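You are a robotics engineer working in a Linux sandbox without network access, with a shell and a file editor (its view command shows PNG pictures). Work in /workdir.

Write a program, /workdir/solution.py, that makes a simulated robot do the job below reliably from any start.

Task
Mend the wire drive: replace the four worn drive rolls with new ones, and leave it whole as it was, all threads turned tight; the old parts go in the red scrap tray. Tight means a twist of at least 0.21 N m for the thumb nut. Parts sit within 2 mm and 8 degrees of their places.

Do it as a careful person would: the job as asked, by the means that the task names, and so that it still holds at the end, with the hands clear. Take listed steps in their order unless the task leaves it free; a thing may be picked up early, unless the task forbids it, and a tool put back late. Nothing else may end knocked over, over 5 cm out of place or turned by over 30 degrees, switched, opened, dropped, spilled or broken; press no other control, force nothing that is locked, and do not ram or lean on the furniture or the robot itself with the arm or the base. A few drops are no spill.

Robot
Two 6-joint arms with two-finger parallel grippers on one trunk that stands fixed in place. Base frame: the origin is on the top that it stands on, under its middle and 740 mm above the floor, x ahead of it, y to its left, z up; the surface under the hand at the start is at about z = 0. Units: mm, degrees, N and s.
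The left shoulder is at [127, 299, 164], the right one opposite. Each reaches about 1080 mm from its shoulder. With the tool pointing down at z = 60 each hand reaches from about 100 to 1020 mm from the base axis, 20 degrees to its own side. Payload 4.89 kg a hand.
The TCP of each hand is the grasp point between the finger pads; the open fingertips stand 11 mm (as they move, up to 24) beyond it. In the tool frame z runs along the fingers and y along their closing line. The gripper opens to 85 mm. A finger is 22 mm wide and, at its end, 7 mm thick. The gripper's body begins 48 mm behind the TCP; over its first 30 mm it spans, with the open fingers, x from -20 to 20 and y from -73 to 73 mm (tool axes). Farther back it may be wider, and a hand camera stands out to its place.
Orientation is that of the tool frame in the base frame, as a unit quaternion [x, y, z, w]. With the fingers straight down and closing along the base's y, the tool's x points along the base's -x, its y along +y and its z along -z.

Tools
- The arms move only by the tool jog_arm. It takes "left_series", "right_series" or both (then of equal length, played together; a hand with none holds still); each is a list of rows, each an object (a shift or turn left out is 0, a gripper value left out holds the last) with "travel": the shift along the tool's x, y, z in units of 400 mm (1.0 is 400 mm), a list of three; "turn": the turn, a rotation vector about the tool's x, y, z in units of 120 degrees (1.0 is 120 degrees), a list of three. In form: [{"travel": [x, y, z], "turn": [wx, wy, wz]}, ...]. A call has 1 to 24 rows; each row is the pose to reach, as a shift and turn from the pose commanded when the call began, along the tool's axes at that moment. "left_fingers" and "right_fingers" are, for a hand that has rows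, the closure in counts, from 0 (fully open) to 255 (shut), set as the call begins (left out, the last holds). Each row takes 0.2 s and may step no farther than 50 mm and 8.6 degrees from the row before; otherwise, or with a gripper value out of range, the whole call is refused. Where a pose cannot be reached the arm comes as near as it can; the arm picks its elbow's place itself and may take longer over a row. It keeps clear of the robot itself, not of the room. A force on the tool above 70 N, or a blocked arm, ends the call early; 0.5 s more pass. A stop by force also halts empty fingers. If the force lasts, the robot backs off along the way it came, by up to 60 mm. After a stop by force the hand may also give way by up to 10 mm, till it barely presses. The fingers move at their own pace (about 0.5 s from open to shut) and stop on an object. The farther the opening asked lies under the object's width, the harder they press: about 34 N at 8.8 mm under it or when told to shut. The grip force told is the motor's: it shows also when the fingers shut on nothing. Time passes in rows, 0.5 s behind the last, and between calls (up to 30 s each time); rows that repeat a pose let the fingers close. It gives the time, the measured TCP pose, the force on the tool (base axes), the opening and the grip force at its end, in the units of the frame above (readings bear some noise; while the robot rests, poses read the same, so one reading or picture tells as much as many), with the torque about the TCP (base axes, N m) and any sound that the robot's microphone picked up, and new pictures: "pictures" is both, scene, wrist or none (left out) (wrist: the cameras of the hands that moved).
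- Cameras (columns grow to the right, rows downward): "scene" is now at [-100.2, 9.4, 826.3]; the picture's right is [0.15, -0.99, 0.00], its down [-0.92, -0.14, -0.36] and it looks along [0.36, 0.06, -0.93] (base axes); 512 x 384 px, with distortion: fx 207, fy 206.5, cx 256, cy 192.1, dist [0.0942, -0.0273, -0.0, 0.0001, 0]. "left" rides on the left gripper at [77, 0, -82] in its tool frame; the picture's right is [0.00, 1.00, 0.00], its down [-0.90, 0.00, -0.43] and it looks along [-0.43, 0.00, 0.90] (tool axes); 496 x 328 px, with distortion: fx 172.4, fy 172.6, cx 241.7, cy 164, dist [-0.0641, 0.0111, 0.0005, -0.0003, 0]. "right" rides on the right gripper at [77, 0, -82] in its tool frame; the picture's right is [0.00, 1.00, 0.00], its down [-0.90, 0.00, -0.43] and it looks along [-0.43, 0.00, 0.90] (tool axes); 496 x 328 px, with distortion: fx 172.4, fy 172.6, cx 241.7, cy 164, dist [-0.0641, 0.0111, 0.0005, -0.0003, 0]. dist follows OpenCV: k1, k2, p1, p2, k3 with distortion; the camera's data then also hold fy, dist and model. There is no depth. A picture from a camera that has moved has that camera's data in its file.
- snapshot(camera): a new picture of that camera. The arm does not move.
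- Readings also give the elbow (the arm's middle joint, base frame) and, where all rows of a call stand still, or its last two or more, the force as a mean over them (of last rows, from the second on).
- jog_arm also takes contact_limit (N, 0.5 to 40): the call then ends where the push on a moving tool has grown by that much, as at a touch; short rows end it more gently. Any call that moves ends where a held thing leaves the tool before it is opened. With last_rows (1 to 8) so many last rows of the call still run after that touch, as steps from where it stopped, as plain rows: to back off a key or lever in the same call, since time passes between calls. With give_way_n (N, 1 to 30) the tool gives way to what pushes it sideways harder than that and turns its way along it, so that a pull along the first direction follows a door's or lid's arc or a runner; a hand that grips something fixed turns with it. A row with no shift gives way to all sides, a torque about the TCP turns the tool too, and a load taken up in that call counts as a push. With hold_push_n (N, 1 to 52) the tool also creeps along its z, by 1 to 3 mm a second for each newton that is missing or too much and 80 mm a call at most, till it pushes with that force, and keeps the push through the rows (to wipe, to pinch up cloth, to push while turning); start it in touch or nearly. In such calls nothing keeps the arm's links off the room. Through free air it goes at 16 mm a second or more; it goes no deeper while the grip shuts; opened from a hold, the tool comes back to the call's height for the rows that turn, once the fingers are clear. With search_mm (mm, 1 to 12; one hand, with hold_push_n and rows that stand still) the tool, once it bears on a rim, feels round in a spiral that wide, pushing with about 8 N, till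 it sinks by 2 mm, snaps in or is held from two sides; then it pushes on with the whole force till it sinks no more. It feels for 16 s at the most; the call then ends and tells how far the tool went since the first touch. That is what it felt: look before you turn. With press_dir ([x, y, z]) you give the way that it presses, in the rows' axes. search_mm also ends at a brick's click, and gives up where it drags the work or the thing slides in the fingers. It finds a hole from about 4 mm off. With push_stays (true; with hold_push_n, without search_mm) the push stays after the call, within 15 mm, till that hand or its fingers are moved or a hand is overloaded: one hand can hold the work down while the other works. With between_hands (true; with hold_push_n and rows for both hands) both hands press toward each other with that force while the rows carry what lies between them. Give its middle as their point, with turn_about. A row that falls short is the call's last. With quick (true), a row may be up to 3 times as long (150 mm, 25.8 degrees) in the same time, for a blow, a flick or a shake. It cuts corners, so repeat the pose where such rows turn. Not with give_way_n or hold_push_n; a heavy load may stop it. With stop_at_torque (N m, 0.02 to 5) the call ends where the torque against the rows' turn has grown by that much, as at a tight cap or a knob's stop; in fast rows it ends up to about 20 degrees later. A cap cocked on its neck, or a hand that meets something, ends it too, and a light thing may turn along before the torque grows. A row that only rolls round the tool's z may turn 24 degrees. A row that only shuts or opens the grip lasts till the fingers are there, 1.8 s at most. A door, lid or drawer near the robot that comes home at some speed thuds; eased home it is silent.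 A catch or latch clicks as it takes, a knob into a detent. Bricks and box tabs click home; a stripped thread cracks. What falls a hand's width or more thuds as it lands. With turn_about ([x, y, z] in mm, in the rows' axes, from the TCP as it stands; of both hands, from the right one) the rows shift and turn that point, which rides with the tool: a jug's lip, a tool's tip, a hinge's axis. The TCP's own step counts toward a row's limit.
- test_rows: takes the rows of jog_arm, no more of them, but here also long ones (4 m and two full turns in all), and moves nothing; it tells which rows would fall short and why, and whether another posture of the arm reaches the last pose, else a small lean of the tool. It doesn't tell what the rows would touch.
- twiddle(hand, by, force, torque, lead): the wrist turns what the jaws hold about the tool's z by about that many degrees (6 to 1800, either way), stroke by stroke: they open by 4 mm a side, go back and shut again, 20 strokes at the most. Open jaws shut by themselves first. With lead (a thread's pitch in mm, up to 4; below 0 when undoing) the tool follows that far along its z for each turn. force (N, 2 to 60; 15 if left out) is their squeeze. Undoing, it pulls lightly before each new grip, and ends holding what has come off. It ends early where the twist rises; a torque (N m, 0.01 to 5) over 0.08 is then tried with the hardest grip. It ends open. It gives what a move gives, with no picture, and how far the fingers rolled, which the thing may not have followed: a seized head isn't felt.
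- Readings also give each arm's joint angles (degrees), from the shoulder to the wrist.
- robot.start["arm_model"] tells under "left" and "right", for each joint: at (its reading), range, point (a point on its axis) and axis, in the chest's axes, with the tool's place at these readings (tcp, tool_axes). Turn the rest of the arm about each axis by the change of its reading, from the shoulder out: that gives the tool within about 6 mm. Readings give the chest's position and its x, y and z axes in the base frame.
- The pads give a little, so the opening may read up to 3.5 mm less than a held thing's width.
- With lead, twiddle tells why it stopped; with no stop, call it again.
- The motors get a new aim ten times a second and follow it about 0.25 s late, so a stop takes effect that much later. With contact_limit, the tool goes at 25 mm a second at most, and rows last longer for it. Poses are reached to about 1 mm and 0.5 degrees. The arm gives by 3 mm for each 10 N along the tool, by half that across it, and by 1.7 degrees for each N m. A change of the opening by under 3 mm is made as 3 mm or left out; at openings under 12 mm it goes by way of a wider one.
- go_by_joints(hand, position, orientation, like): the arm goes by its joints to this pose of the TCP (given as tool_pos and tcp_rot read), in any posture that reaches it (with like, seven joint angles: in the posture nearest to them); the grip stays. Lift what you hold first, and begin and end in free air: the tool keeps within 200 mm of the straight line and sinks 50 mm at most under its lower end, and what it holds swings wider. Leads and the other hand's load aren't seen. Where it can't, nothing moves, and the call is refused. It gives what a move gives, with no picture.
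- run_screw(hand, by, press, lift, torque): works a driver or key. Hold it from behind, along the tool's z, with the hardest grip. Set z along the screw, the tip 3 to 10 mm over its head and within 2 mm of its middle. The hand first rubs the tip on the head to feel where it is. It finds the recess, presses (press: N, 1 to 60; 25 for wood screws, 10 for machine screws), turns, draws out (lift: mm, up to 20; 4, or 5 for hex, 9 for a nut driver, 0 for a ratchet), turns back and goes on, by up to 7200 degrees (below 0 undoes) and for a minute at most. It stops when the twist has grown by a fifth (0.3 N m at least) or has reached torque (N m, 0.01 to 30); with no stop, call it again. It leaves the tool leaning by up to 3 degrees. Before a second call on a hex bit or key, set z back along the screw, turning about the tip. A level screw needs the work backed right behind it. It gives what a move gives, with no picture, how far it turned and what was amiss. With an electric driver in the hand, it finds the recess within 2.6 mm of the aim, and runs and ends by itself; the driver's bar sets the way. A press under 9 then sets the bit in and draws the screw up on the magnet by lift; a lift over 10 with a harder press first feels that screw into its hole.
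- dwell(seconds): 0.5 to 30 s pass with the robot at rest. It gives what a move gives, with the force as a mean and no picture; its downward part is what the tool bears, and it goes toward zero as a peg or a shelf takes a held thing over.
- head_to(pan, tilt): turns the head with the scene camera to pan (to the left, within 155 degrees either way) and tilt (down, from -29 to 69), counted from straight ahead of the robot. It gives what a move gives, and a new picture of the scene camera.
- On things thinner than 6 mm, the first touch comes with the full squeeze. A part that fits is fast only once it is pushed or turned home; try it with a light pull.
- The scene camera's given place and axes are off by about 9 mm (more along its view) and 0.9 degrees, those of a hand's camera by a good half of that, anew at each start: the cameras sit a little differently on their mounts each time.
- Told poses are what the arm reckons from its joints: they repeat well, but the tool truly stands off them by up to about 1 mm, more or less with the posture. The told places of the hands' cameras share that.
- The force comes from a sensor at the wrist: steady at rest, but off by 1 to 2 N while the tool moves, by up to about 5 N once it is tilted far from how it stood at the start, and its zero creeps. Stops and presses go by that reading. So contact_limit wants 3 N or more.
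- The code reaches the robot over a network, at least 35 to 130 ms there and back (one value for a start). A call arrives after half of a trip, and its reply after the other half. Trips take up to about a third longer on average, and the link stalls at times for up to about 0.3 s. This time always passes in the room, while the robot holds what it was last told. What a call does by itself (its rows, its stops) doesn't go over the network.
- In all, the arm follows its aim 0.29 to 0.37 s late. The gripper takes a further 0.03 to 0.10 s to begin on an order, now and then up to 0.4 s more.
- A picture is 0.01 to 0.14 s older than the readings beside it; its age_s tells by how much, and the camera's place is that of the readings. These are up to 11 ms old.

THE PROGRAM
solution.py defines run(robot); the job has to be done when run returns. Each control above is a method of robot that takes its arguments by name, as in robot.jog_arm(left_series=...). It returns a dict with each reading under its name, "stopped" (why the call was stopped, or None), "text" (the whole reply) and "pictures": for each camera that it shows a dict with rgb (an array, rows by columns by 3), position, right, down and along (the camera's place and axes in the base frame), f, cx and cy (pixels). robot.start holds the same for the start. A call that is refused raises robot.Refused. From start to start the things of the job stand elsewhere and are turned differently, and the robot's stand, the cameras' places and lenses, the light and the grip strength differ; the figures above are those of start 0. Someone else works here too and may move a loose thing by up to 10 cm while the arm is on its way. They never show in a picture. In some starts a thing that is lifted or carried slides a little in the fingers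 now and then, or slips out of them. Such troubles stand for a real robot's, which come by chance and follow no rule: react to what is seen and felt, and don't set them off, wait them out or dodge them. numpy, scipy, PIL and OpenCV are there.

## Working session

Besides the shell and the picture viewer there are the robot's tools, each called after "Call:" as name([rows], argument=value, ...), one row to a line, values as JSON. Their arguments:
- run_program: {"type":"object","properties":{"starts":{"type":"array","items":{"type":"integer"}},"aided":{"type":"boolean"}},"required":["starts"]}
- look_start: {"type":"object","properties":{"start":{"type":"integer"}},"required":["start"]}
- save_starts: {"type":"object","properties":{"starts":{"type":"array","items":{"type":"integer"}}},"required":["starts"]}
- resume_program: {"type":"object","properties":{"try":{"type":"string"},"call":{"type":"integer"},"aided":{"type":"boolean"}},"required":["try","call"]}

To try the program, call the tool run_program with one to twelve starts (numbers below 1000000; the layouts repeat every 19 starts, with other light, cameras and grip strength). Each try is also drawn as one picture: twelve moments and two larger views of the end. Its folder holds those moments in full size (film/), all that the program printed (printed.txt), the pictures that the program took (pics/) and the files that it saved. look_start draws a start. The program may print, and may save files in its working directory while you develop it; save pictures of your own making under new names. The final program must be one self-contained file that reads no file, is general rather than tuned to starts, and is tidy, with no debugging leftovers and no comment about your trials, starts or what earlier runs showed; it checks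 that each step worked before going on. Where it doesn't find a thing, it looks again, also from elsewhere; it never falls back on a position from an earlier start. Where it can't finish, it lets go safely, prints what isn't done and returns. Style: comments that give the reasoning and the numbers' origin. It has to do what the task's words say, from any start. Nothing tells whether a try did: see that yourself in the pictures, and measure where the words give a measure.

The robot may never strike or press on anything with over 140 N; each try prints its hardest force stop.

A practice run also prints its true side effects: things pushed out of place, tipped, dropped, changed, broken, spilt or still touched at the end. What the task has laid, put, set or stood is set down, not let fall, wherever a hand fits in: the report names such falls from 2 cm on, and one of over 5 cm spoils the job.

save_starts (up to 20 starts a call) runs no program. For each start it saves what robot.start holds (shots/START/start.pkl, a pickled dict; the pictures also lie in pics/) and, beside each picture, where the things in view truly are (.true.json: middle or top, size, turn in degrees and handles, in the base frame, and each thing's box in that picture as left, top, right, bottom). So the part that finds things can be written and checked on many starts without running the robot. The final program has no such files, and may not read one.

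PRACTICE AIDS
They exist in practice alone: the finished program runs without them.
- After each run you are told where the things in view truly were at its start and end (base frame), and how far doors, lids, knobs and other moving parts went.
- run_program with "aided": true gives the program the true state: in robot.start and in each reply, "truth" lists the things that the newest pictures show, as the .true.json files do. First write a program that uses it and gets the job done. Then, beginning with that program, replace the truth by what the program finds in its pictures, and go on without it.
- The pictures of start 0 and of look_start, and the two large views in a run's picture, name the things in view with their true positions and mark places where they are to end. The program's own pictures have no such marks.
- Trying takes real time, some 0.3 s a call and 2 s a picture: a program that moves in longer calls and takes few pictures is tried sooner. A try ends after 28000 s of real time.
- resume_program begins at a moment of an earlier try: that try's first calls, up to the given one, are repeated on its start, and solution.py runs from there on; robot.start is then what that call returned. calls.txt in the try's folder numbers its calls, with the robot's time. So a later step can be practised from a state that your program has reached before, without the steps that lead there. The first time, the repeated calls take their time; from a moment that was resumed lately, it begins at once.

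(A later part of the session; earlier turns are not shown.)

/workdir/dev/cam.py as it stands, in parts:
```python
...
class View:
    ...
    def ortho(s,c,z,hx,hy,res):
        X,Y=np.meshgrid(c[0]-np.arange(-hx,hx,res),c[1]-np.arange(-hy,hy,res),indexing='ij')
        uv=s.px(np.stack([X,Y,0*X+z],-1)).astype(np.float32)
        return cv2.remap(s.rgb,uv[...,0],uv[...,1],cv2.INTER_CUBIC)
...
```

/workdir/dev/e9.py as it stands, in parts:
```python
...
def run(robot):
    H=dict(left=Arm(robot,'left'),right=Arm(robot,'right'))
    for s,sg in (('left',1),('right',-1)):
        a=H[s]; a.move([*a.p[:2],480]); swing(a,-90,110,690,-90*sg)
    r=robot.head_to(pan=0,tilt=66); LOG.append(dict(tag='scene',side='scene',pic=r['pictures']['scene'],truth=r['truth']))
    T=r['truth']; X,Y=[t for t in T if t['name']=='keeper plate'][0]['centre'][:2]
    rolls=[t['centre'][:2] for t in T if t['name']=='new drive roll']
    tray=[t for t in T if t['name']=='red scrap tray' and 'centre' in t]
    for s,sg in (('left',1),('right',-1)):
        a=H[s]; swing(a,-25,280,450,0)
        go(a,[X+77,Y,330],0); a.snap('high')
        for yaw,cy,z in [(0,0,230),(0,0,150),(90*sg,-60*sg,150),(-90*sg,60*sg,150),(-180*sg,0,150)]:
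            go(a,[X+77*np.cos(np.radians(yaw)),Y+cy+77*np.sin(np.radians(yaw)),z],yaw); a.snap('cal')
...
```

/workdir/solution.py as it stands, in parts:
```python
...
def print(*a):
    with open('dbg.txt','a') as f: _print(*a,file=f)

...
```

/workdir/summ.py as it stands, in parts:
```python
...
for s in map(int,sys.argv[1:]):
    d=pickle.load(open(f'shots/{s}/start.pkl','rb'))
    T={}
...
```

```bash
cd /workdir; ls -ld --time-style=full-iso runs/01*; grep -h SHORT runs/01*/dbg.txt | cut -c1-330; grep -h "^T" runs/01*_start6/dbg.txt | head -4 | cut -c1-700;  grep -h "^T left 10 250 0" runs/01*_start6/dbg.txt
```

```text
drwxr-xr-x 4 agent agent 4096 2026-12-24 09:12:19.803146663 +0000 runs/010_start13
drwxr-xr-x 4 agent agent 4096 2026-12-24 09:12:49.475147915 +0000 runs/010_start18
drwxr-xr-x 4 agent agent 4096 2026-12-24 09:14:55.355153224 +0000 runs/010_start2
drwxr-xr-x 4 agent agent 4096 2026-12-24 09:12:24.351146855 +0000 runs/010_start5
drwxr-xr-x 4 agent agent 4096 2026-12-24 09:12:19.931146669 +0000 runs/010_start6
drwxr-xr-x 4 agent agent 4096 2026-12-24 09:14:24.799151935 +0000 runs/010_start7
SHORT [377. -30. 330.] 0 t 14.8 [ 13.2 163.  627.7] [  0.1   0.6 -64.3] F [-0.2  0.5  0. ] T [-0.08 -0.04 -0.01] w 85.2 stopped in row 2 (left hand): the arm was blocked; the commanded pose is now the measured one ['the left forearm leant on something, up to 31 N', 'hardest press of base, trunk or arm so far: 55 N']
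SHORT [377. -30. 230.] 0 t 15.7 [ 15.6 161.7 625.9] [ -0.    0.7 -64.1] F [-0.2  0.3 -0.4] T [-0.06 -0.02 -0.01] w 85.2 stopped in row 2 (left hand): the arm was blocked; the commanded pose is now the measured one ['the left forearm leant on something, up to 23 N', 'hardest press of base, trunk or arm so far: 55 N']
SHORT [377. -30. 150.] 0 t 16.6 [ 16.2 160.6 624.5] [ -0.    0.7 -63.9] F [-0.6  0.4  0.1] T [-0.07 -0.08  0.  ] w 85.2 stopped in row 2 (left hand): the arm was blocked; the commanded pose is now the measured one ['the left forearm leant on something, up to 41 N', 'hardest press of base, trunk or arm so far: 55 N']
SHORT [300. -13. 150.] 90 t 17.5 [ 18.  158.4 621.9] [ -0.    0.9 -63.1] F [-0.4  0.4  0. ] T [-0.1  -0.05 -0.02] w 85.2 stopped in row 2 (left hand): the arm was blocked; the commanded pose is now the measured one ['the left forearm leant on something, up to 33 N', 'hardest press of base, trunk or arm so far: 55 N']
SHORT [300. -47. 150.] -90 t 18.4 [ 20.6 155.7 617.6] [  0.    1.1 -63.2] F [-0.2  0.2 -0.4] T [-0.06 -0.02 -0.03] w 85.2 stopped in row 2 (left hand): the arm was blocked; the commanded pose is now the measured one ['the left forearm leant on something, up to 50 N', 'hardest press of base, trunk or arm so far: 55 N']
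SHORT [223. -30. 150.] -180 t 19.4 [ 21.3 154.6 616.2] [  0.    1.2 -63.5] F [-0.2 -0.2  0. ] T [ 0.02 -0.02 -0.02] w 85.2 stopped in row 2 (left hand): the arm was blocked (forearm on something outside); the commanded pose is now the measured one ['the left forearm leant on something, up to 40 N', 'hardest press of base, trunk 
SHORT [300. -30. 330.] 0 t 20.4 [ 34.4 143.  602.9] [ -0.1   1.4 -61.2] F [ 0.1 -0.3 -0.1] T [ 0.01  0.01 -0.04] w 85.2 stopped in row 3 (left hand): the arm was blocked; the commanded pose is now the measured one ['the left forearm leant on something, up to 48 N', 'hardest press of base, trunk or arm so far: 55 N']
SHORT [300. 190. 330.] 0 t 21.3 [ 36.2 142.3 600.6] [ -0.1   1.4 -60.9] F [-0.1  0.1  0. ] T [-0.03 -0.02 -0.02] w 85.2 stopped in row 2 (left hand): the arm was blocked (forearm on something outside); the commanded pose is now the measured one ['the left forearm leant on something, up to 41 N', 'hardest press of base, trunk or grep: runs/01*_start6/dbg.txt: No such file or directory
grep: runs/01*_start6/dbg.txt: No such file or directory
```

```bash
cd /workdir; for s in 2 7; do grep -E "^swing" runs/010_start$s/dbg.txt | cut -c1-250; grep -c SHORT runs/010_start$s/dbg.txt; done; cut -c1-250 runs/010_start{18,5}/dbg.txt;  grep SHORT runs/010_start2/dbg.txt | cut -c1-300 | head -5; cat > dev/wall.py <<'E'
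import sys; sys.path.insert(0,'dev')
from cam import *
from PIL import Image
ims=[]
for s in (0,2,7,18):
    d=pickle.load(open(f'shots/{s}/start.pkl','rb'))
    v=View(d['pictures']['scene']); im=np.clip(v.ortho((200,350),0,700,600,3.)*1.3,0,255).astype(np.uint8)
    for y in range(500,1000,100):
        u=int((950-y)/3); cv2.line(im,(u,0),(u,500),(0,255,0),1); cv2.putText(im,str(y),(u,12+(y//100%2)*14),0,.4,(0,255,0))
    for x in (0,600,700,800):
        u=int((900-x)/3); cv2.line(im,(0,u),(500,u),(0,255,255),1)
    ims.append(im)
Image.fromarray(np.hstack(ims)).save('v/a.png')
E
python3 dev/wall.py
```

```text
swing left t 6.5 [-72.5 310.7 691.1] [ -0.2  -0.1 -90. ] F [-0.4 -0.1 -1.4] T [ 0.02 -0.06 -0.01] w 85.2  
swing right t 12.7 [ -73.2 -310.7  690.6] [ 0.1 -0.2 89.8] F [-0.2 -0.2 -0.3] T [ 0.03 -0.01 -0.01] w 85.2  
swing left t 18.7 [256.9 180.6 450. ] [ 0.1 -0.1 -0. ] F [-0.3 -0.1 -0.6] T [ 0.   -0.06  0.01] w 85.2  
swing left t 78.6 [-72.4 309.9 691.2] [ -0.1   0.1 -90.2] F [-0.5 -0.2 -0.9] T [ 0.   -0.08  0.01] w 56.4  
swing right t 83.4 [ 257.  -180.2  450. ] [-0.2  0.3  0.2] F [-0.1 -0.4  0.8] T [ 0.05 -0.01  0.  ] w 85.2  
0
swing left t 5.6 [ -1.2 171.  640.9] [  0.1  -0.5 -68. ] F [-0.2  0.  -0.5] T [ 0.01 -0.02 -0.02] w 85.2 stopped in row 17 (left hand): the arm was blocked (forearm on something outside); the commanded pose is now the measured one ['the left forearm 
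swing right t 11.6 [ -72.2 -309.8  691.9] [-0.  -0.2 90.2] F [-0.2  0.3 -0.9] T [-0.03 -0.04  0.01] w 85.2  ['the left forearm leant on something, up to 23 N', 'hardest press of base, trunk or arm so far: 55 N']
swing left t 13.9 [  9.3 165.7 631.9] [  0.1   0.3 -65.2] F [-0.2  0.2 -0.3] T [-0.04 -0.03 -0.01] w 85.2 stopped in row 3 (left hand): the arm was blocked (forearm on something outside); the commanded pose is now the measured one ['the left forearm 
swing left t 63.0 [152.9 164.9 508.9] [  0.3  -0.3 -21.7] F [ 0.1  0.7 -0.1] T [-0.11  0.01 -0.02] w 56.4 stopped in row 7 (left hand): the arm was blocked (forearm on something outside); the commanded pose is now the measured one ['the left forearm 
swing right t 67.7 [ 256.4 -180.5  448.6] [-0.3  0.1 -0. ] F [-0.3  0.  -0.7] T [-0.01 -0.04  0.02] w 85.2  ['the left forearm leant on something, up to 28 N', 'hardest press of base, trunk or arm so far: 92 N']
8
swing left t 5.4 [117.8  73.1 594.2] [  0.2  -0.2 -48.7] F [-0.3  0.4 -0.1] T [-0.06 -0.02  0.  ] w 85.3 stopped in row 13 (left hand): the arm was blocked (forearm on something outside); the commanded pose is now the measured one ['the left forearm 
swing left t 5.0 [ 19.3 157.3 625.9] [  0.1  -0.2 -61.5] F [-0.1  0.  -0.3] T [ 0.    0.01 -0.01] w 85.2 stopped in row 16 (left hand): the arm was blocked (forearm on something outside); the commanded pose is now the measured one ['the left forearm 
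```

View /workdir/v/a.png

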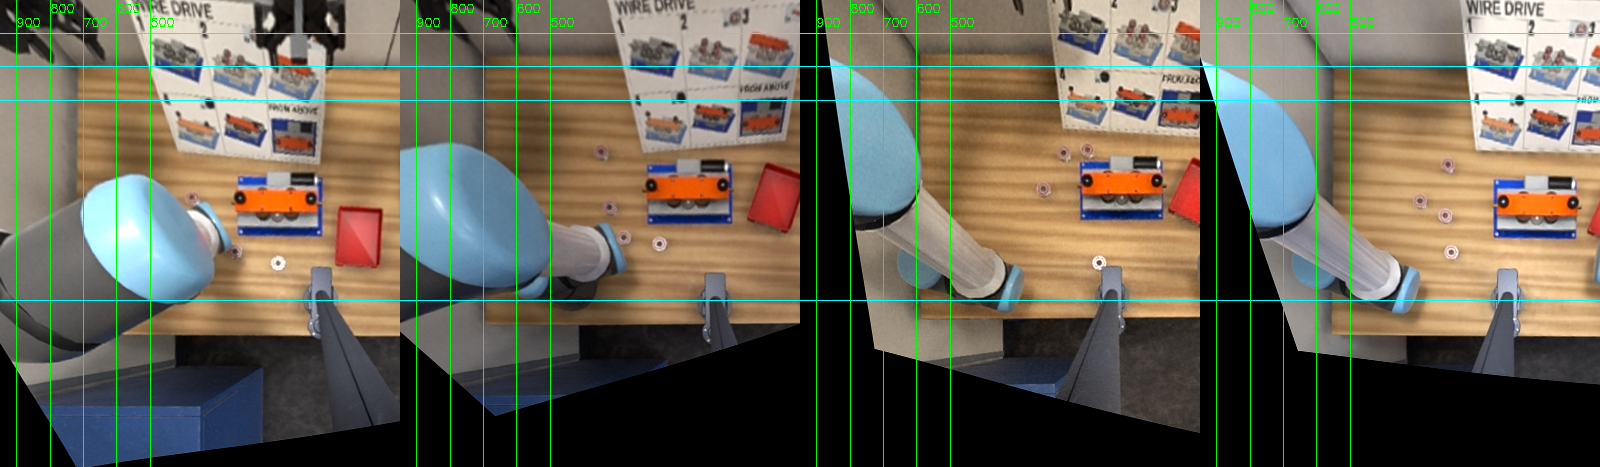

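```bash
cd /workdir; mkdir -p src; cat > src/a_head.py <<'E'
"""Mend the wire drive: nuts off, plate off, worn rolls into the tray, new rolls on, plate and nuts back.

Units are mm, degrees, N and N m, in the robot's base frame.
"""
import cv2
import numpy as np
from scipy import ndimage
from scipy.optimize import least_squares
from scipy.spatial.transform import Rotation

# The arms, from robot.start["arm_model"]: link lengths, and the steps from the wrist to the TCP.
UPPER_ARM, FOREARM, SHOULDER_Z = 425., 392., 164.
WRIST_ASIDE, WRIST_AHEAD, WRIST_DROP = 134., 100., 242.
CAMERA_ASIDE = 77.
FINGERS_DOWN = np.diag([-1., 1., -1.])


class Trouble(Exception):
    """A step did not work out."""


class Slipped(Trouble):
    """The held thing has left the fingers."""


def unit(angle):
    return np.array([np.cos(np.radians(angle)), np.sin(np.radians(angle))])


def bearing(vector):
    return np.degrees(np.arctan2(vector[1], vector[0]))


def wrap(angle, period=360.):
    return (angle + period / 2) % period - period / 2


def turned(rotvec):
    return cv2.Rodrigues(np.radians(np.asarray(rotvec, float)))[0]


def tool_axes(yaw, tilt=0.):
    """Fingers down, camera looking towards yaw; tilt swings the fingers forward about their closing line."""
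    return turned([0, 0, yaw]) @ turned([0, -tilt, 0]) @ FINGERS_DOWN


def finger_reach(width):
    """How far the fingertips stand beyond the TCP: they swing on 57 mm links, 11 mm when open, 24 at most."""
    return np.sqrt(57. ** 2 - (width / 2 - 5.5) ** 2) - 32.8


E
cat > src/c_hand.py <<'E'
class Hand:
    """One arm. It keeps the commanded pose, since the rows of jog_arm count from there."""

    def __init__(self, robot, side):
        self.robot, self.side = robot, side
        self.sign = 1 if side == "left" else -1
        self.base = np.array(robot.start["arm_model"][side]["point"][0][:2])
        self.mount = np.zeros(6)
        self.read(robot.start)
        self.sync()

    def read(self, reply):
        self.reply = reply
        self.pos = np.array(reply[self.side + "_tool_pos"])
        self.axes = Rotation.from_quat(reply[self.side + "_tcp_rot"]).as_matrix()
        self.width = reply[self.side + "_grip_width"]
        self.twist = reply[self.side + "_ft_torque"][2]
        joints = reply[self.side + "_joint angles"]
        # The wrist turns almost a full circle, so the joints decide on which lap the yaw is.
        lap = self.sign * (joints[6] - joints[0])
        self.yaw = lap + wrap(bearing(self.axes[:, 1]) - 90 - lap)
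        self.tilt = np.degrees(np.arctan2(-self.axes[2, 0], -self.axes[2, 2]))

    def sync(self):
        self.aim, self.aim_axes = self.pos.copy(), self.axes
        self.aim_yaw = self.yaw
        self.aim_tilt = self.tilt if abs(self.tilt) > 3 else 0.

    def play(self, poses, width=None, **options):
        """Run through poses (position, yaw, tilt). True if the stop asked for in the options ended it."""
        for first in range(0, len(poses), 24):
            part = poses[first:first + 24]
            options[self.side + "_series"] = self.rows(part)
            if width is not None:
                options[self.side + "_fingers"] = int(round(255 - 3 * width))
            self.read(self.robot.jog_arm(**options))
            why = self.reply["stopped"]
            if why or "out of reach" in self.reply["text"]:
                self.sync()
                if why and "asked" in why:
                    return True
                raise Trouble(f"the {self.side} arm fell short: {why or 'out of reach'}")
            self.aim, self.aim_yaw, self.aim_tilt = part[-1]
            self.aim_axes = tool_axes(self.aim_yaw, self.aim_tilt)
        return False

    def rows(self, poses):
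        back = self.aim_axes.T
        return [{"travel": (back @ (pos - self.aim) / 400).tolist(),
                 "turn": (Rotation.from_matrix(back @ tool_axes(yaw, tilt)).as_rotvec(degrees=True) / 120).tolist()}
                for pos, yaw, tilt in poses]

    def move(self, pos, yaw=None, tilt=None, step=45., **options):
        start = (self.aim, self.aim_yaw, self.aim_tilt)
        goal = (np.array(pos, float), self.aim_yaw if yaw is None else yaw, self.aim_tilt if tilt is None else tilt)
        return self.play(line(start, goal, step) + [goal], **options)

    def posture(self, pos):
        """Heading of the arm's plane, and the leans of upper arm and forearm from upright, fingers down at pos."""
        away = pos[:2] - self.base
        ahead = np.sqrt(max(away @ away - WRIST_ASIDE ** 2, 0.))
        heading = bearing(away) + self.sign * bearing([ahead, WRIST_ASIDE])
        wrist = np.array([pos[2] + WRIST_DROP - SHOULDER_Z, ahead - WRIST_AHEAD])
        span = np.linalg.norm(wrist)
        cosine = (UPPER_ARM ** 2 + span ** 2 - FOREARM ** 2) / (2 * UPPER_ARM * span)
        upper = bearing(wrist) - np.degrees(np.arccos(np.clip(cosine, -1, 1)))
        return np.array([heading, upper, bearing(wrist - UPPER_ARM * unit(upper)) % 360])

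    def joints(self, posture):
        """Where elbow, wrist and TCP are in a posture."""
        heading, upper, fore = posture
        elbow = UPPER_ARM * unit(upper)
        wrist = elbow + FOREARM * unit(fore)
        points = np.array([[*(self.base + ahead * unit(heading)), SHOULDER_Z + up]
                           for up, ahead in (elbow, wrist, wrist + [-WRIST_DROP, WRIST_AHEAD])])
        points[2, :2] += WRIST_ASIDE * unit(heading - 90 * self.sign)
        return points

    def swing(self, posture, yaw):
        """Go to a posture evenly in the joints, so that the elbow never leans out farther than at either end."""
        start = self.posture(self.aim)
        # 2.2 degrees a row keeps the outstretched hand under the 50 mm that a row may step.
        count = int(max(np.linalg.norm(posture - start) / 3.2, abs(yaw - self.aim_yaw) / 7)) + 1
        self.play([(self.joints(start + (posture - start) * t)[2], self.aim_yaw + (yaw - self.aim_yaw) * t, 0.)
                   for t in np.linspace(0, 1, count + 1)[1:]])

    def park(self):
        """Stand upright over the base, then turn the shoulder to the back, clear of the other arm and the wall."""
        for heading in (self.posture(self.aim)[0], -90. * self.sign):
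            self.swing(np.array([heading, -4., 16.]), heading)

    def unpark(self):
        heading = -30. * self.sign
        self.swing(np.array([heading, -4., 16.]), heading)
        self.swing(np.array([heading, -8., 80.]), 0.)


def line(start, goal, step=45.):
    """Poses from start to goal within the 50 mm and 8.6 degrees that a row may step."""
    turn = np.hypot(goal[1] - start[1], goal[2] - start[2])
    count = int(max(np.linalg.norm(goal[0] - start[0]) / step, turn / 7.5)) + 1
    return [tuple(a + (b - a) * t for a, b in zip(start, goal)) for t in np.linspace(0, 1, count + 1)[1:]]


E
cat > dev/e10.py <<'E'
import pickle
LOG=[]
def dbg(*a):
    with open('dbg.txt','a') as f: print(*a,file=f)
def snap(a,tag):
    r=a.robot.snapshot(camera=a.side); LOG.append(dict(tag=tag,side=a.side,pic=r['pictures'][a.side],mp=a.pos,mR=a.axes,w=a.width,truth=r.get('truth'))); pickle.dump(LOG,open('log.pkl','wb'))
def go(a,p,yaw,**k):
    try: a.move(p,yaw,**k); return True
    except Trouble as e: dbg('SHORT',p,yaw,e,[l for l in a.reply['text'].split('\n') if 'reach' in l]); return False
def run(robot):
    H=dict(left=Hand(robot,'left'),right=Hand(robot,'right'))
    for a in H.values(): a.park()
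    r=robot.head_to(pan=0,tilt=66); LOG.append(dict(tag='scene',side='scene',pic=r['pictures']['scene'],truth=r['truth']))
    T=r['truth']; X,Y=[t for t in T if t['name']=='keeper plate'][0]['centre'][:2]
    rolls=[t['centre'][:2] for t in T if t['name']=='new drive roll']
    tray=[t for t in T if t['name']=='red scrap tray' and 'centre' in t]
    for s,sg in (('left',1),('right',-1)):
        a=H[s]; a.unpark()
        if Y==120 and X==300 and s=='right':
            for yaw in (0,90):
                go(a,[150,0,640],yaw); r=robot.head_to(pan=0,tilt=20); LOG.append(dict(tag='self',side='scene',pic=r['pictures']['scene'],mp=a.pos,mR=a.axes,w=a.width))
        go(a,[X+77,Y,330],0); snap(a,'high')
        for yaw,cy,z in [(0,0,230),(0,0,150),(90*sg,-60*sg,150),(-90*sg,60*sg,150),(-180*sg,0,150)]:
            go(a,[X+77*np.cos(np.radians(yaw)),Y+cy+77*np.sin(np.radians(yaw)),z],yaw); snap(a,'cal')
        go(a,[X+50,Y,330],0)
        if s=='right':
          for p,yaw in [((300,Y+220,330),0),((300,Y-150,330),0),((420,Y+100,330),0)]:
            go(a,p,yaw); snap(a,'survey')
        go(a,[X,Y,200],0)
        if tray and s=='left':
            c=tray[0]['centre']; go(a,[c[0]+50,c[1],150],0); snap(a,'tray'); go(a,[X,Y,200],0)
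        for c in rolls:
            rr=np.hypot(c[0]-60,c[1]-420*sg)
            if (s=='left' and rr>270 and a.joints(a.posture(np.r_[c,150]))[0,1]<Y+560) or (s=='right' and c[0]<330 and rr<860):
                yaw=0 if c[0]>230 else (-90*sg)
                if go(a,[*c,150],yaw,width=56): snap(a,'roll high')
                if go(a,[*c,75],yaw): snap(a,'roll low')
                go(a,[*c,150],yaw); go(a,[X,Y,200],0)
        if Y==120 and X==300:
            for ang in ([10,-30,-60] if s=='left' else [30,80]):
                for rr in ([170,190,210,230,250] if abs(ang)<=60 else [700,730,880,900,915]):
                    for yaw in (-90,0,90):
                        c=a.base+rr*unit(ang)
                        t=robot.test_rows(**{s+'_series':a.rows([(np.r_[c,150],yaw,0),(np.r_[c,23],yaw,0)])})
                        dbg('T',s,ang,rr,yaw,{k:v for k,v in t.items() if k not in('truth','pictures','stopped')} if (ang,rr,yaw) in[(10,170,0),(10,250,0)] else t['text'].replace('\n','|'))
        if s=='left': a.swing(np.array([-30,-8,80.]),0); a.park()
E
cat src/a_head.py src/c_hand.py dev/e10.py > solution.py
python3 - <<'E'
import pickle,numpy as np
exec(open('src/a_head.py').read()+open('src/c_hand.py').read())
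class R: pass
print([round(finger_reach(w),1) for w in (85,65,55,45,35,25)])
mx=0
for s in range(19):
    r=R(); r.start=pickle.load(open(f'shots/{s}/start.pkl','rb'))
    for side in ('left','right'):
        h=Hand(r,side); P=[]
        def play(poses,h=h): P.extend(poses); h.aim,h.aim_yaw,_=poses[-1]
        h.play=play; p0=h.aim.copy()
        if s==0: print(h.posture(h.pos),h.joints(h.posture(h.pos)),r.start[side+'_elbow'])
        h.park(); h.unpark(); Q=np.array([p0]+[p[0] for p in P]); mx=max(mx,np.linalg.norm(np.diff(Q,axis=0),axis=1).max())
print(mx,Q[-1],Q[:,2].max(),len(P))
h=Hand(r,'left')
for p,Y in [((-1.2,171,641),-30),((117.8,73.1,594),-80),((19.3,157.3,626),-30)]: print(h.joints(h.posture(np.array(p)))[0,1]-Y)
E
```

```text
[np.float64(10.6), np.float64(17.4), np.float64(19.8), np.float64(21.6), np.float64(22.9), np.float64(23.8)]
[ 29.1416508  -25.58296008  86.37763719] [[-100.29189189  330.62999416  547.33342073]
 [ 241.40411633  521.14102931  572.1       ]
 [ 394.          452.8         330.1       ]] [-97.1, 325.1, 547.1]
[41.31249659  8.16997563 92.38117965] [[ 105.36529586 -380.12807939  584.6866053 ]
 [ 399.55016158 -121.56665289  568.4       ]
 [ 386.2          45.1         326.4       ]] [101.0, -375.0, 584.8]
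26.806367924535333 [362.7028425  -90.50456026 410.93401486] 722.7793061682463 96
564.0691310922012
562.7462970134179
566.5519529489093
```

```bash
cd /workdir; sed -i 's/Y+560/Y+535/' dev/e10.py; sed -i 's#/ 3.2,#/ 5.,#; s/# 2.2 degrees a row keeps the outstretched hand/# Five degrees a row keep the hand/' src/c_hand.py; cat src/a_head.py src/c_hand.py dev/e10.py > solution.py
```

```text
(no output)
```

Call:
run_program(starts=[6,7,13,18,5,10], aided=true)

```text
start 6: the program ran to its end; ended at 146 s after 148 calls; force stops 0; side effects: none; picture: runs/011_start6/film.png
truly, at the start (base frame, mm): new drive roll middle [296.0, 447.0, 6.0], turned 170.0 degrees; new drive roll middle [490.0, 385.0, 6.0], turned -150.0 degrees; new drive roll middle [335.0, 303.0, 6.0], turned -90.0 degrees; new drive roll middle [129.0, 166.0, 6.0], turned -122.0 degrees; keeper plate middle [300.0, 120.0, 91.0], turned -90.0 degrees; thumb nut middle [300.0, 212.0, 104.0], turned -90.0 degrees; thumb nut middle [300.0, 28.0, 104.0], turned -90.0 degrees; worn drive roll middle [279.0, 158.0, 80.0], turned -90.0 degrees; worn drive roll middle [279.0, 82.0, 80.0], turned -90.0 degrees; worn drive roll middle [320.0, 158.0, 80.0], turned -90.0 degrees; worn drive roll middle [320.0, 82.0, 80.0], turned -90.0 degrees; red scrap tray top [254.0, -97.0, 4.0], turned -78.0 degrees; leaflet middle [528.0, 110.0, 133.0], turned -87.0 degrees; red scrap tray middle [254.0, -97.0, 15.0], turned -78.0 degrees; stop pin middle [290.0, -274.0, 30.0], turned 90.0 degrees
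truly, at the end (base frame, mm): new drive roll middle [296.0, 447.0, 6.0], turned 170.0 degrees; new drive roll middle [490.0, 385.0, 6.0], turned -150.0 degrees; new drive roll middle [335.0, 303.0, 6.0], turned -90.0 degrees; new drive roll middle [129.0, 166.0, 6.0], turned -122.0 degrees; keeper plate middle [300.0, 120.0, 91.0], turned -90.0 degrees; thumb nut middle [300.0, 212.0, 104.0], turned -90.0 degrees; thumb nut middle [300.0, 28.0, 104.0], turned -90.0 degrees; worn drive roll middle [279.0, 158.0, 80.0], turned -90.0 degrees; worn drive roll middle [279.0, 82.0, 80.0], turned -90.0 degrees; worn drive roll middle [320.0, 158.0, 80.0], turned -90.0 degrees; worn drive roll middle [320.0, 82.0, 80.0], turned -90.0 degrees; red scrap tray top [254.0, -97.0, 4.0], turned -78.0 degrees; leaflet middle [528.0, 110.0, 133.0], turned -87.0 degrees; red scrap tray middle [254.0, -97.0, 15.0], turned -78.0 degrees; stop pin middle [290.0, -274.0, 30.0], turned 90.0 degrees

start 7: the program ran to its end; ended at 145 s after 86 calls; force stops 0; side effects: none; picture: runs/011_start7/film.png
truly, at the start (base frame, mm): new drive roll middle [329.0, 203.0, 6.0], turned -1.0 degrees; new drive roll middle [436.0, 142.0, 6.0], turned 179.0 degrees; new drive roll middle [446.0, 71.0, 6.0], turned -146.0 degrees; new drive roll middle [107.0, 39.0, 6.0], turned -125.0 degrees; keeper plate middle [300.0, -30.0, 91.0], turned -90.0 degrees; thumb nut middle [300.0, 62.0, 104.0], turned -90.0 degrees; thumb nut middle [300.0, -122.0, 104.0], turned -90.0 degrees; worn drive roll middle [279.0, 8.0, 80.0], turned -90.0 degrees; worn drive roll middle [279.0, -68.0, 80.0], turned -90.0 degrees; worn drive roll middle [320.0, 8.0, 80.0], turned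 -90.0 degrees; worn drive roll middle [320.0, -68.0, 80.0], turned -90.0 degrees; red scrap tray top [311.0, -261.0, 4.0], turned -116.0 degrees; leaflet middle [599.0, -71.0, 133.0], turned -94.0 degrees; red scrap tray middle [311.0, -261.0, 15.0], turned -116.0 degrees; corner block middle [482.0, -455.0, 22.0], turned -90.0 degrees; corner block middle [377.0, -455.0, 22.0], turned -90.0 degrees
truly, at the end (base frame, mm): new drive roll middle [293.0, 241.0, 6.0], turned 2.0 degrees; new drive roll middle [436.0, 142.0, 6.0], turned 179.0 degrees; new drive roll middle [446.0, 71.0, 6.0], turned -146.0 degrees; new drive roll middle [107.0, 39.0, 6.0], turned -125.0 degrees; keeper plate middle [300.0, -30.0, 91.0], turned -90.0 degrees; thumb nut middle [300.0, 62.0, 104.0], turned -90.0 degrees; thumb nut middle [300.0, -122.0, 104.0], turned -90.0 degrees; worn drive roll middle [279.0, 8.0, 80.0], turned -90.0 degrees; worn drive roll middle [279.0, -68.0, 80.0], turned -90.0 degrees; worn drive roll middle [320.0, 8.0, 80.0], turned -90.0 degrees; worn drive roll middle [320.0, -68.0, 80.0], turned -90.0 degrees; red scrap tray top [311.0, -261.0, 4.0], turned -116.0 degrees; red scrap tray middle [311.0, -261.0, 15.0], turned -116.0 degrees; leaflet middle [599.0, -71.0, 133.0], turned -94.0 degrees; stop pin middle [290.0, -424.0, 30.0], turned 90.0 degrees

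start 13: the program ran to its end; ended at 139 s after 74 calls; force stops 0; side effects: none; picture: runs/011_start13/film.png
truly, at the start (base frame, mm): new drive roll middle [213.0, 310.0, 6.0], turned -86.0 degrees; new drive roll middle [122.0, 219.0, 6.0], turned -159.0 degrees; new drive roll middle [230.0, 413.0, 6.0], turned -149.0 degrees; new drive roll middle [104.0, 298.0, 6.0], turned 170.0 degrees; keeper plate middle [250.0, 120.0, 91.0], turned -90.0 degrees; thumb nut middle [250.0, 212.0, 104.0], turned -90.0 degrees; thumb nut middle [250.0, 28.0, 104.0], turned -90.0 degrees; worn drive roll middle [229.0, 158.0, 80.0], turned -90.0 degrees; worn drive roll middle [229.0, 82.0, 80.0], turned -90.0 degrees; worn drive roll middle [270.0, 158.0, 80.0], turned -90.0 degrees; worn drive roll middle [270.0, 82.0, 80.0], turned -90.0 degrees; red scrap tray top [284.0, -131.0, 4.0], turned -117.0 degrees; leaflet middle [561.0, 245.0, 133.0], turned -94.0 degrees
truly, at the end (base frame, mm): new drive roll middle [213.0, 310.0, 6.0], turned -86.0 degrees; new drive roll middle [122.0, 219.0, 6.0], turned -159.0 degrees; new drive roll middle [230.0, 413.0, 6.0], turned -149.0 degrees; new drive roll middle [104.0, 298.0, 6.0], turned 170.0 degrees; keeper plate middle [250.0, 120.0, 91.0], turned -90.0 degrees; thumb nut middle [250.0, 212.0, 104.0], turned -90.0 degrees; thumb nut middle [250.0, 28.0, 104.0], turned -90.0 degrees; worn drive roll middle [229.0, 158.0, 80.0], turned -90.0 degrees; worn drive roll middle [229.0, 82.0, 80.0], turned -90.0 degrees; worn drive roll middle [270.0, 158.0, 80.0], turned -90.0 degrees; worn drive roll middle [270.0, 82.0, 80.0], turned -90.0 degrees; red scrap tray top [284.0, -131.0,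 4.0], turned -117.0 degrees; red scrap tray middle [284.0, -131.0, 15.0], turned -117.0 degrees; leaflet middle [561.0, 245.0, 133.0], turned -94.0 degrees; stop pin middle [240.0, -274.0, 30.0], turned 90.0 degrees

start 18: the program ran to its end; ended at 144 s after 80 calls; force stops 0; side effects: none; picture: runs/011_start18/film.png
truly, at the start (base frame, mm): new drive roll middle [293.0, 262.0, 6.0], turned -63.0 degrees; new drive roll middle [402.0, 180.0, 6.0], turned 146.0 degrees; new drive roll middle [142.0, 169.0, 6.0], turned -30.0 degrees; new drive roll middle [251.0, 187.0, 6.0], turned -16.0 degrees; keeper plate middle [250.0, -80.0, 91.0], turned -90.0 degrees; thumb nut middle [250.0, 12.0, 104.0], turned -90.0 degrees; thumb nut middle [250.0, -172.0, 104.0], turned -90.0 degrees; worn drive roll middle [230.0, -42.0, 80.0], turned -90.0 degrees; worn drive roll middle [230.0, -118.0, 80.0], turned -90.0 degrees; red scrap tray top [260.0, -326.0, 4.0], turned -113.0 degrees; leaflet middle [547.0, -111.0, 133.0], turned -90.0 degrees; corner block middle [432.0, -505.0, 22.0], turned -90.0 degrees; corner block middle [327.0, -505.0, 22.0], turned -90.0 degrees; corner block middle [432.0, -610.0, 22.0], turned -90.0 degrees; red scrap tray middle [260.0, -326.0, 15.0], turned -113.0 degrees; corner block middle [327.0, -610.0, 22.0], turned -90.0 degrees
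truly, at the end (base frame, mm): new drive roll middle [293.0, 262.0, 6.0], turned -63.0 degrees; new drive roll middle [402.0, 180.0, 6.0], turned 146.0 degrees; new drive roll middle [142.0, 169.0, 6.0], turned -30.0 degrees; new drive roll middle [251.0, 187.0, 6.0], turned -16.0 degrees; keeper plate middle [250.0, -80.0, 91.0], turned -90.0 degrees; thumb nut middle [250.0, 12.0, 104.0], turned -90.0 degrees; thumb nut middle [250.0, -172.0, 104.0], turned -90.0 degrees; worn drive roll middle [230.0, -42.0, 80.0], turned -90.0 degrees; worn drive roll middle [230.0, -118.0, 80.0], turned -90.0 degrees; worn drive roll middle [271.0, -42.0, 80.0], turned -90.0 degrees; worn drive roll middle [271.0, -118.0, 80.0], turned -90.0 degrees; red scrap tray top [260.0, -326.0, 4.0], turned -113.0 degrees; leaflet middle [547.0, -111.0, 133.0], turned -90.0 degrees; red scrap tray middle [260.0, -326.0, 15.0], turned -113.0 degrees; stop pin middle [240.0, -474.0, 30.0], turned 90.0 degrees

start 5: the program ran to its end; ended at 147 s after 79 calls; force stops 1, the hardest at 70 N; side effects: none; picture: runs/011_start5/film.png
truly, at the start (base frame, mm): new drive roll middle [215.0, -38.0, 6.0], turned -71.0 degrees; new drive roll middle [403.0, 153.0, 6.0], turned 111.0 degrees; new drive roll middle [156.0, 224.0, 6.0], turned -99.0 degrees; new drive roll middle [178.0, 82.0, 6.0], turned 82.0 degrees; keeper plate middle [300.0, -30.0, 91.0], turned -90.0 degrees; thumb nut middle [300.0, 62.0, 104.0], turned -90.0 degrees; thumb nut middle [300.0, -122.0, 104.0], turned -90.0 degrees; worn drive roll middle [279.0, 8.0, 80.0], turned -90.0 degrees; worn drive roll middle [279.0, -68.0, 80.0], turned -90.0 degrees; worn drive roll middle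 [320.0, 8.0, 80.0], turned -90.0 degrees; worn drive roll middle [320.0, -68.0, 80.0], turned -90.0 degrees; red scrap tray top [278.0, -289.0, 4.0], turned -98.0 degrees; corner block middle [482.0, -455.0, 22.0], turned -90.0 degrees; leaflet middle [577.0, -139.0, 133.0], turned -93.0 degrees; corner block middle [482.0, -560.0, 22.0], turned -90.0 degrees; corner block middle [377.0, -455.0, 22.0], turned -90.0 degrees
truly, at the end (base frame, mm): new drive roll middle [215.0, -38.0, 6.0], turned -71.0 degrees; new drive roll middle [403.0, 153.0, 6.0], turned 111.0 degrees; new drive roll middle [156.0, 224.0, 6.0], turned -99.0 degrees; new drive roll middle [178.0, 82.0, 6.0], turned 82.0 degrees; keeper plate middle [300.0, -30.0, 91.0], turned -90.0 degrees; thumb nut middle [300.0, 62.0, 104.0], turned -90.0 degrees; thumb nut middle [300.0, -122.0, 104.0], turned -90.0 degrees; worn drive roll middle [279.0, 8.0, 80.0], turned -90.0 degrees; worn drive roll middle [279.0, -68.0, 80.0], turned -90.0 degrees; worn drive roll middle [320.0, 8.0, 80.0], turned -90.0 degrees; worn drive roll middle [320.0, -68.0, 80.0], turned -90.0 degrees; red scrap tray top [278.0, -289.0, 4.0], turned -98.0 degrees; leaflet middle [577.0, -139.0, 133.0], turned -93.0 degrees; red scrap tray middle [278.0, -289.0, 15.0], turned -98.0 degrees; stop pin middle [290.0, -424.0, 30.0], turned 90.0 degrees

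start 10: the program ran to its end; ended at 144 s after 80 calls; force stops 0; side effects: none; picture: runs/011_start10/film.png
truly, at the start (base frame, mm): new drive roll middle [199.0, 80.0, 6.0], turned -41.0 degrees; new drive roll middle [96.0, 251.0, 6.0], turned -46.0 degrees; new drive roll middle [323.0, 367.0, 6.0], turned 45.0 degrees; new drive roll middle [462.0, 157.0, 6.0], turned -119.0 degrees; keeper plate middle [300.0, 70.0, 91.0], turned -90.0 degrees; thumb nut middle [300.0, 162.0, 104.0], turned -90.0 degrees; thumb nut middle [300.0, -22.0, 104.0], turned -90.0 degrees; worn drive roll middle [279.0, 108.0, 80.0], turned -90.0 degrees; worn drive roll middle [279.0, 32.0, 80.0], turned -90.0 degrees; worn drive roll middle [320.0, 108.0, 80.0], turned -90.0 degrees; worn drive roll middle [320.0, 32.0, 80.0], turned -90.0 degrees; red scrap tray top [282.0, -153.0, 4.0], turned -82.0 degrees; leaflet middle [615.0, 118.0, 133.0], turned -93.0 degrees; corner block middle [482.0, -355.0, 22.0], turned -90.0 degrees; red scrap tray middle [282.0, -153.0, 15.0], turned -82.0 degrees
truly, at the end (base frame, mm): new drive roll middle [199.0, 80.0, 6.0], turned -41.0 degrees; new drive roll middle [96.0, 251.0, 6.0], turned -46.0 degrees; new drive roll middle [323.0, 367.0, 6.0], turned 45.0 degrees; new drive roll middle [462.0, 157.0, 6.0], turned -119.0 degrees; keeper plate middle [300.0, 70.0, 91.0], turned -90.0 degrees; thumb nut middle [300.0, 162.0, 104.0], turned -90.0 degrees; thumb nut middle [300.0, -22.0, 104.0], turned -90.0 degrees; worn drive roll middle [279.0, 108.0, 80.0], turned -90.0 degrees; worn drive roll middle [279.0, 32.0, 80.0], turned -90.0 degrees; worn drive roll middle [320.0, 108.0, 80.0],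 turned -90.0 degrees; worn drive roll middle [320.0, 32.0, 80.0], turned -90.0 degrees; red scrap tray top [282.0, -153.0, 4.0], turned -82.0 degrees; red scrap tray middle [282.0, -153.0, 15.0], turned -82.0 degrees; leaflet middle [615.0, 118.0, 133.0], turned -93.0 degrees; stop pin middle [290.0, -324.0, 30.0], turned 90.0 degrees
```

```bash
cd /workdir; grep SHORT runs/011*/dbg.txt | cut -c1-330; grep -h "^T left 10 170 0" runs/011_start6/dbg.txt | cut -c1-900;  grep -h "^T left 10 250 0" runs/011_start6/dbg.txt
```

```text
runs/011_start13/dbg.txt:SHORT [104.0, 298.0, 75] 90 the right arm fell short: out of reach ['right hand out of reach, approached as far as the arm can: row 2 (row 2: the arm would meet the other arm; short by 27.0 mm and 0.0 degrees)']
runs/011_start5/dbg.txt:SHORT [215.0, -38.0, 75] 90 the right arm fell short: stopped in row 3 (right hand): the force on the tool passed its limit at 70 N (the readings are from after the stop); the commanded pose is now the measured one []
T left 10 170 0 {'text': "left hand would fall short: row 1, 2 (row 1: the arm would meet the robot's body; short by 61.0 mm and 0.0 degrees; no clear posture reaches the last pose from here; it does with the tool turned by [-21.0, 21.0, 0.0] degrees about the base axes)", 'left hand would fall short': "row 1, 2 (row 1: the arm would meet the robot's body; short by 61.0 mm and 0.0 degrees; no clear posture reaches the last pose from here; it does with the tool turned by [-21.0, 21.0, 0.0] degrees about the base axes)"}
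T left 10 250 0 {'text': "left hand would fall short: row 2 (row 2: the arm would meet the robot's body; short by 4.0 mm and 0.0 degrees; no clear posture reaches the last pose from here; it does with the tool turned by [-15.0, 0.0, 0.0] degrees about the base axes)", 'left hand would fall short': "row 2 (row 2: the arm would meet the robot's body; short by 4.0 mm and 0.0 degrees; no clear posture reaches the last pose from here; it does with the tool turned by [-15.0, 0.0, 0.0] degrees about the base axes)"}
```

```bash
cd /workdir && ls && ls src dev runs
```

```text
dev
pics
runs
shots
solution.py
src
start0
summ.py
v
dev:
base.py
cal0.py
cam.py
e1.py
e10.py
e2.py
e3.py
e4.py
e5.py
e6.py
e7.py
e8.py
e9.py
geo.py
mont.py
mount0.npy
wall.py

runs:
002_start0
003_start0
004_start0
005_start0
006_start0
007_start0
008_start0
009_start0
010_start13
010_start18
010_start2
010_start5
010_start6
010_start7
011_start10
011_start13
011_start18
011_start5
011_start6
011_start7

src:
a_head.py
c_hand.py
```

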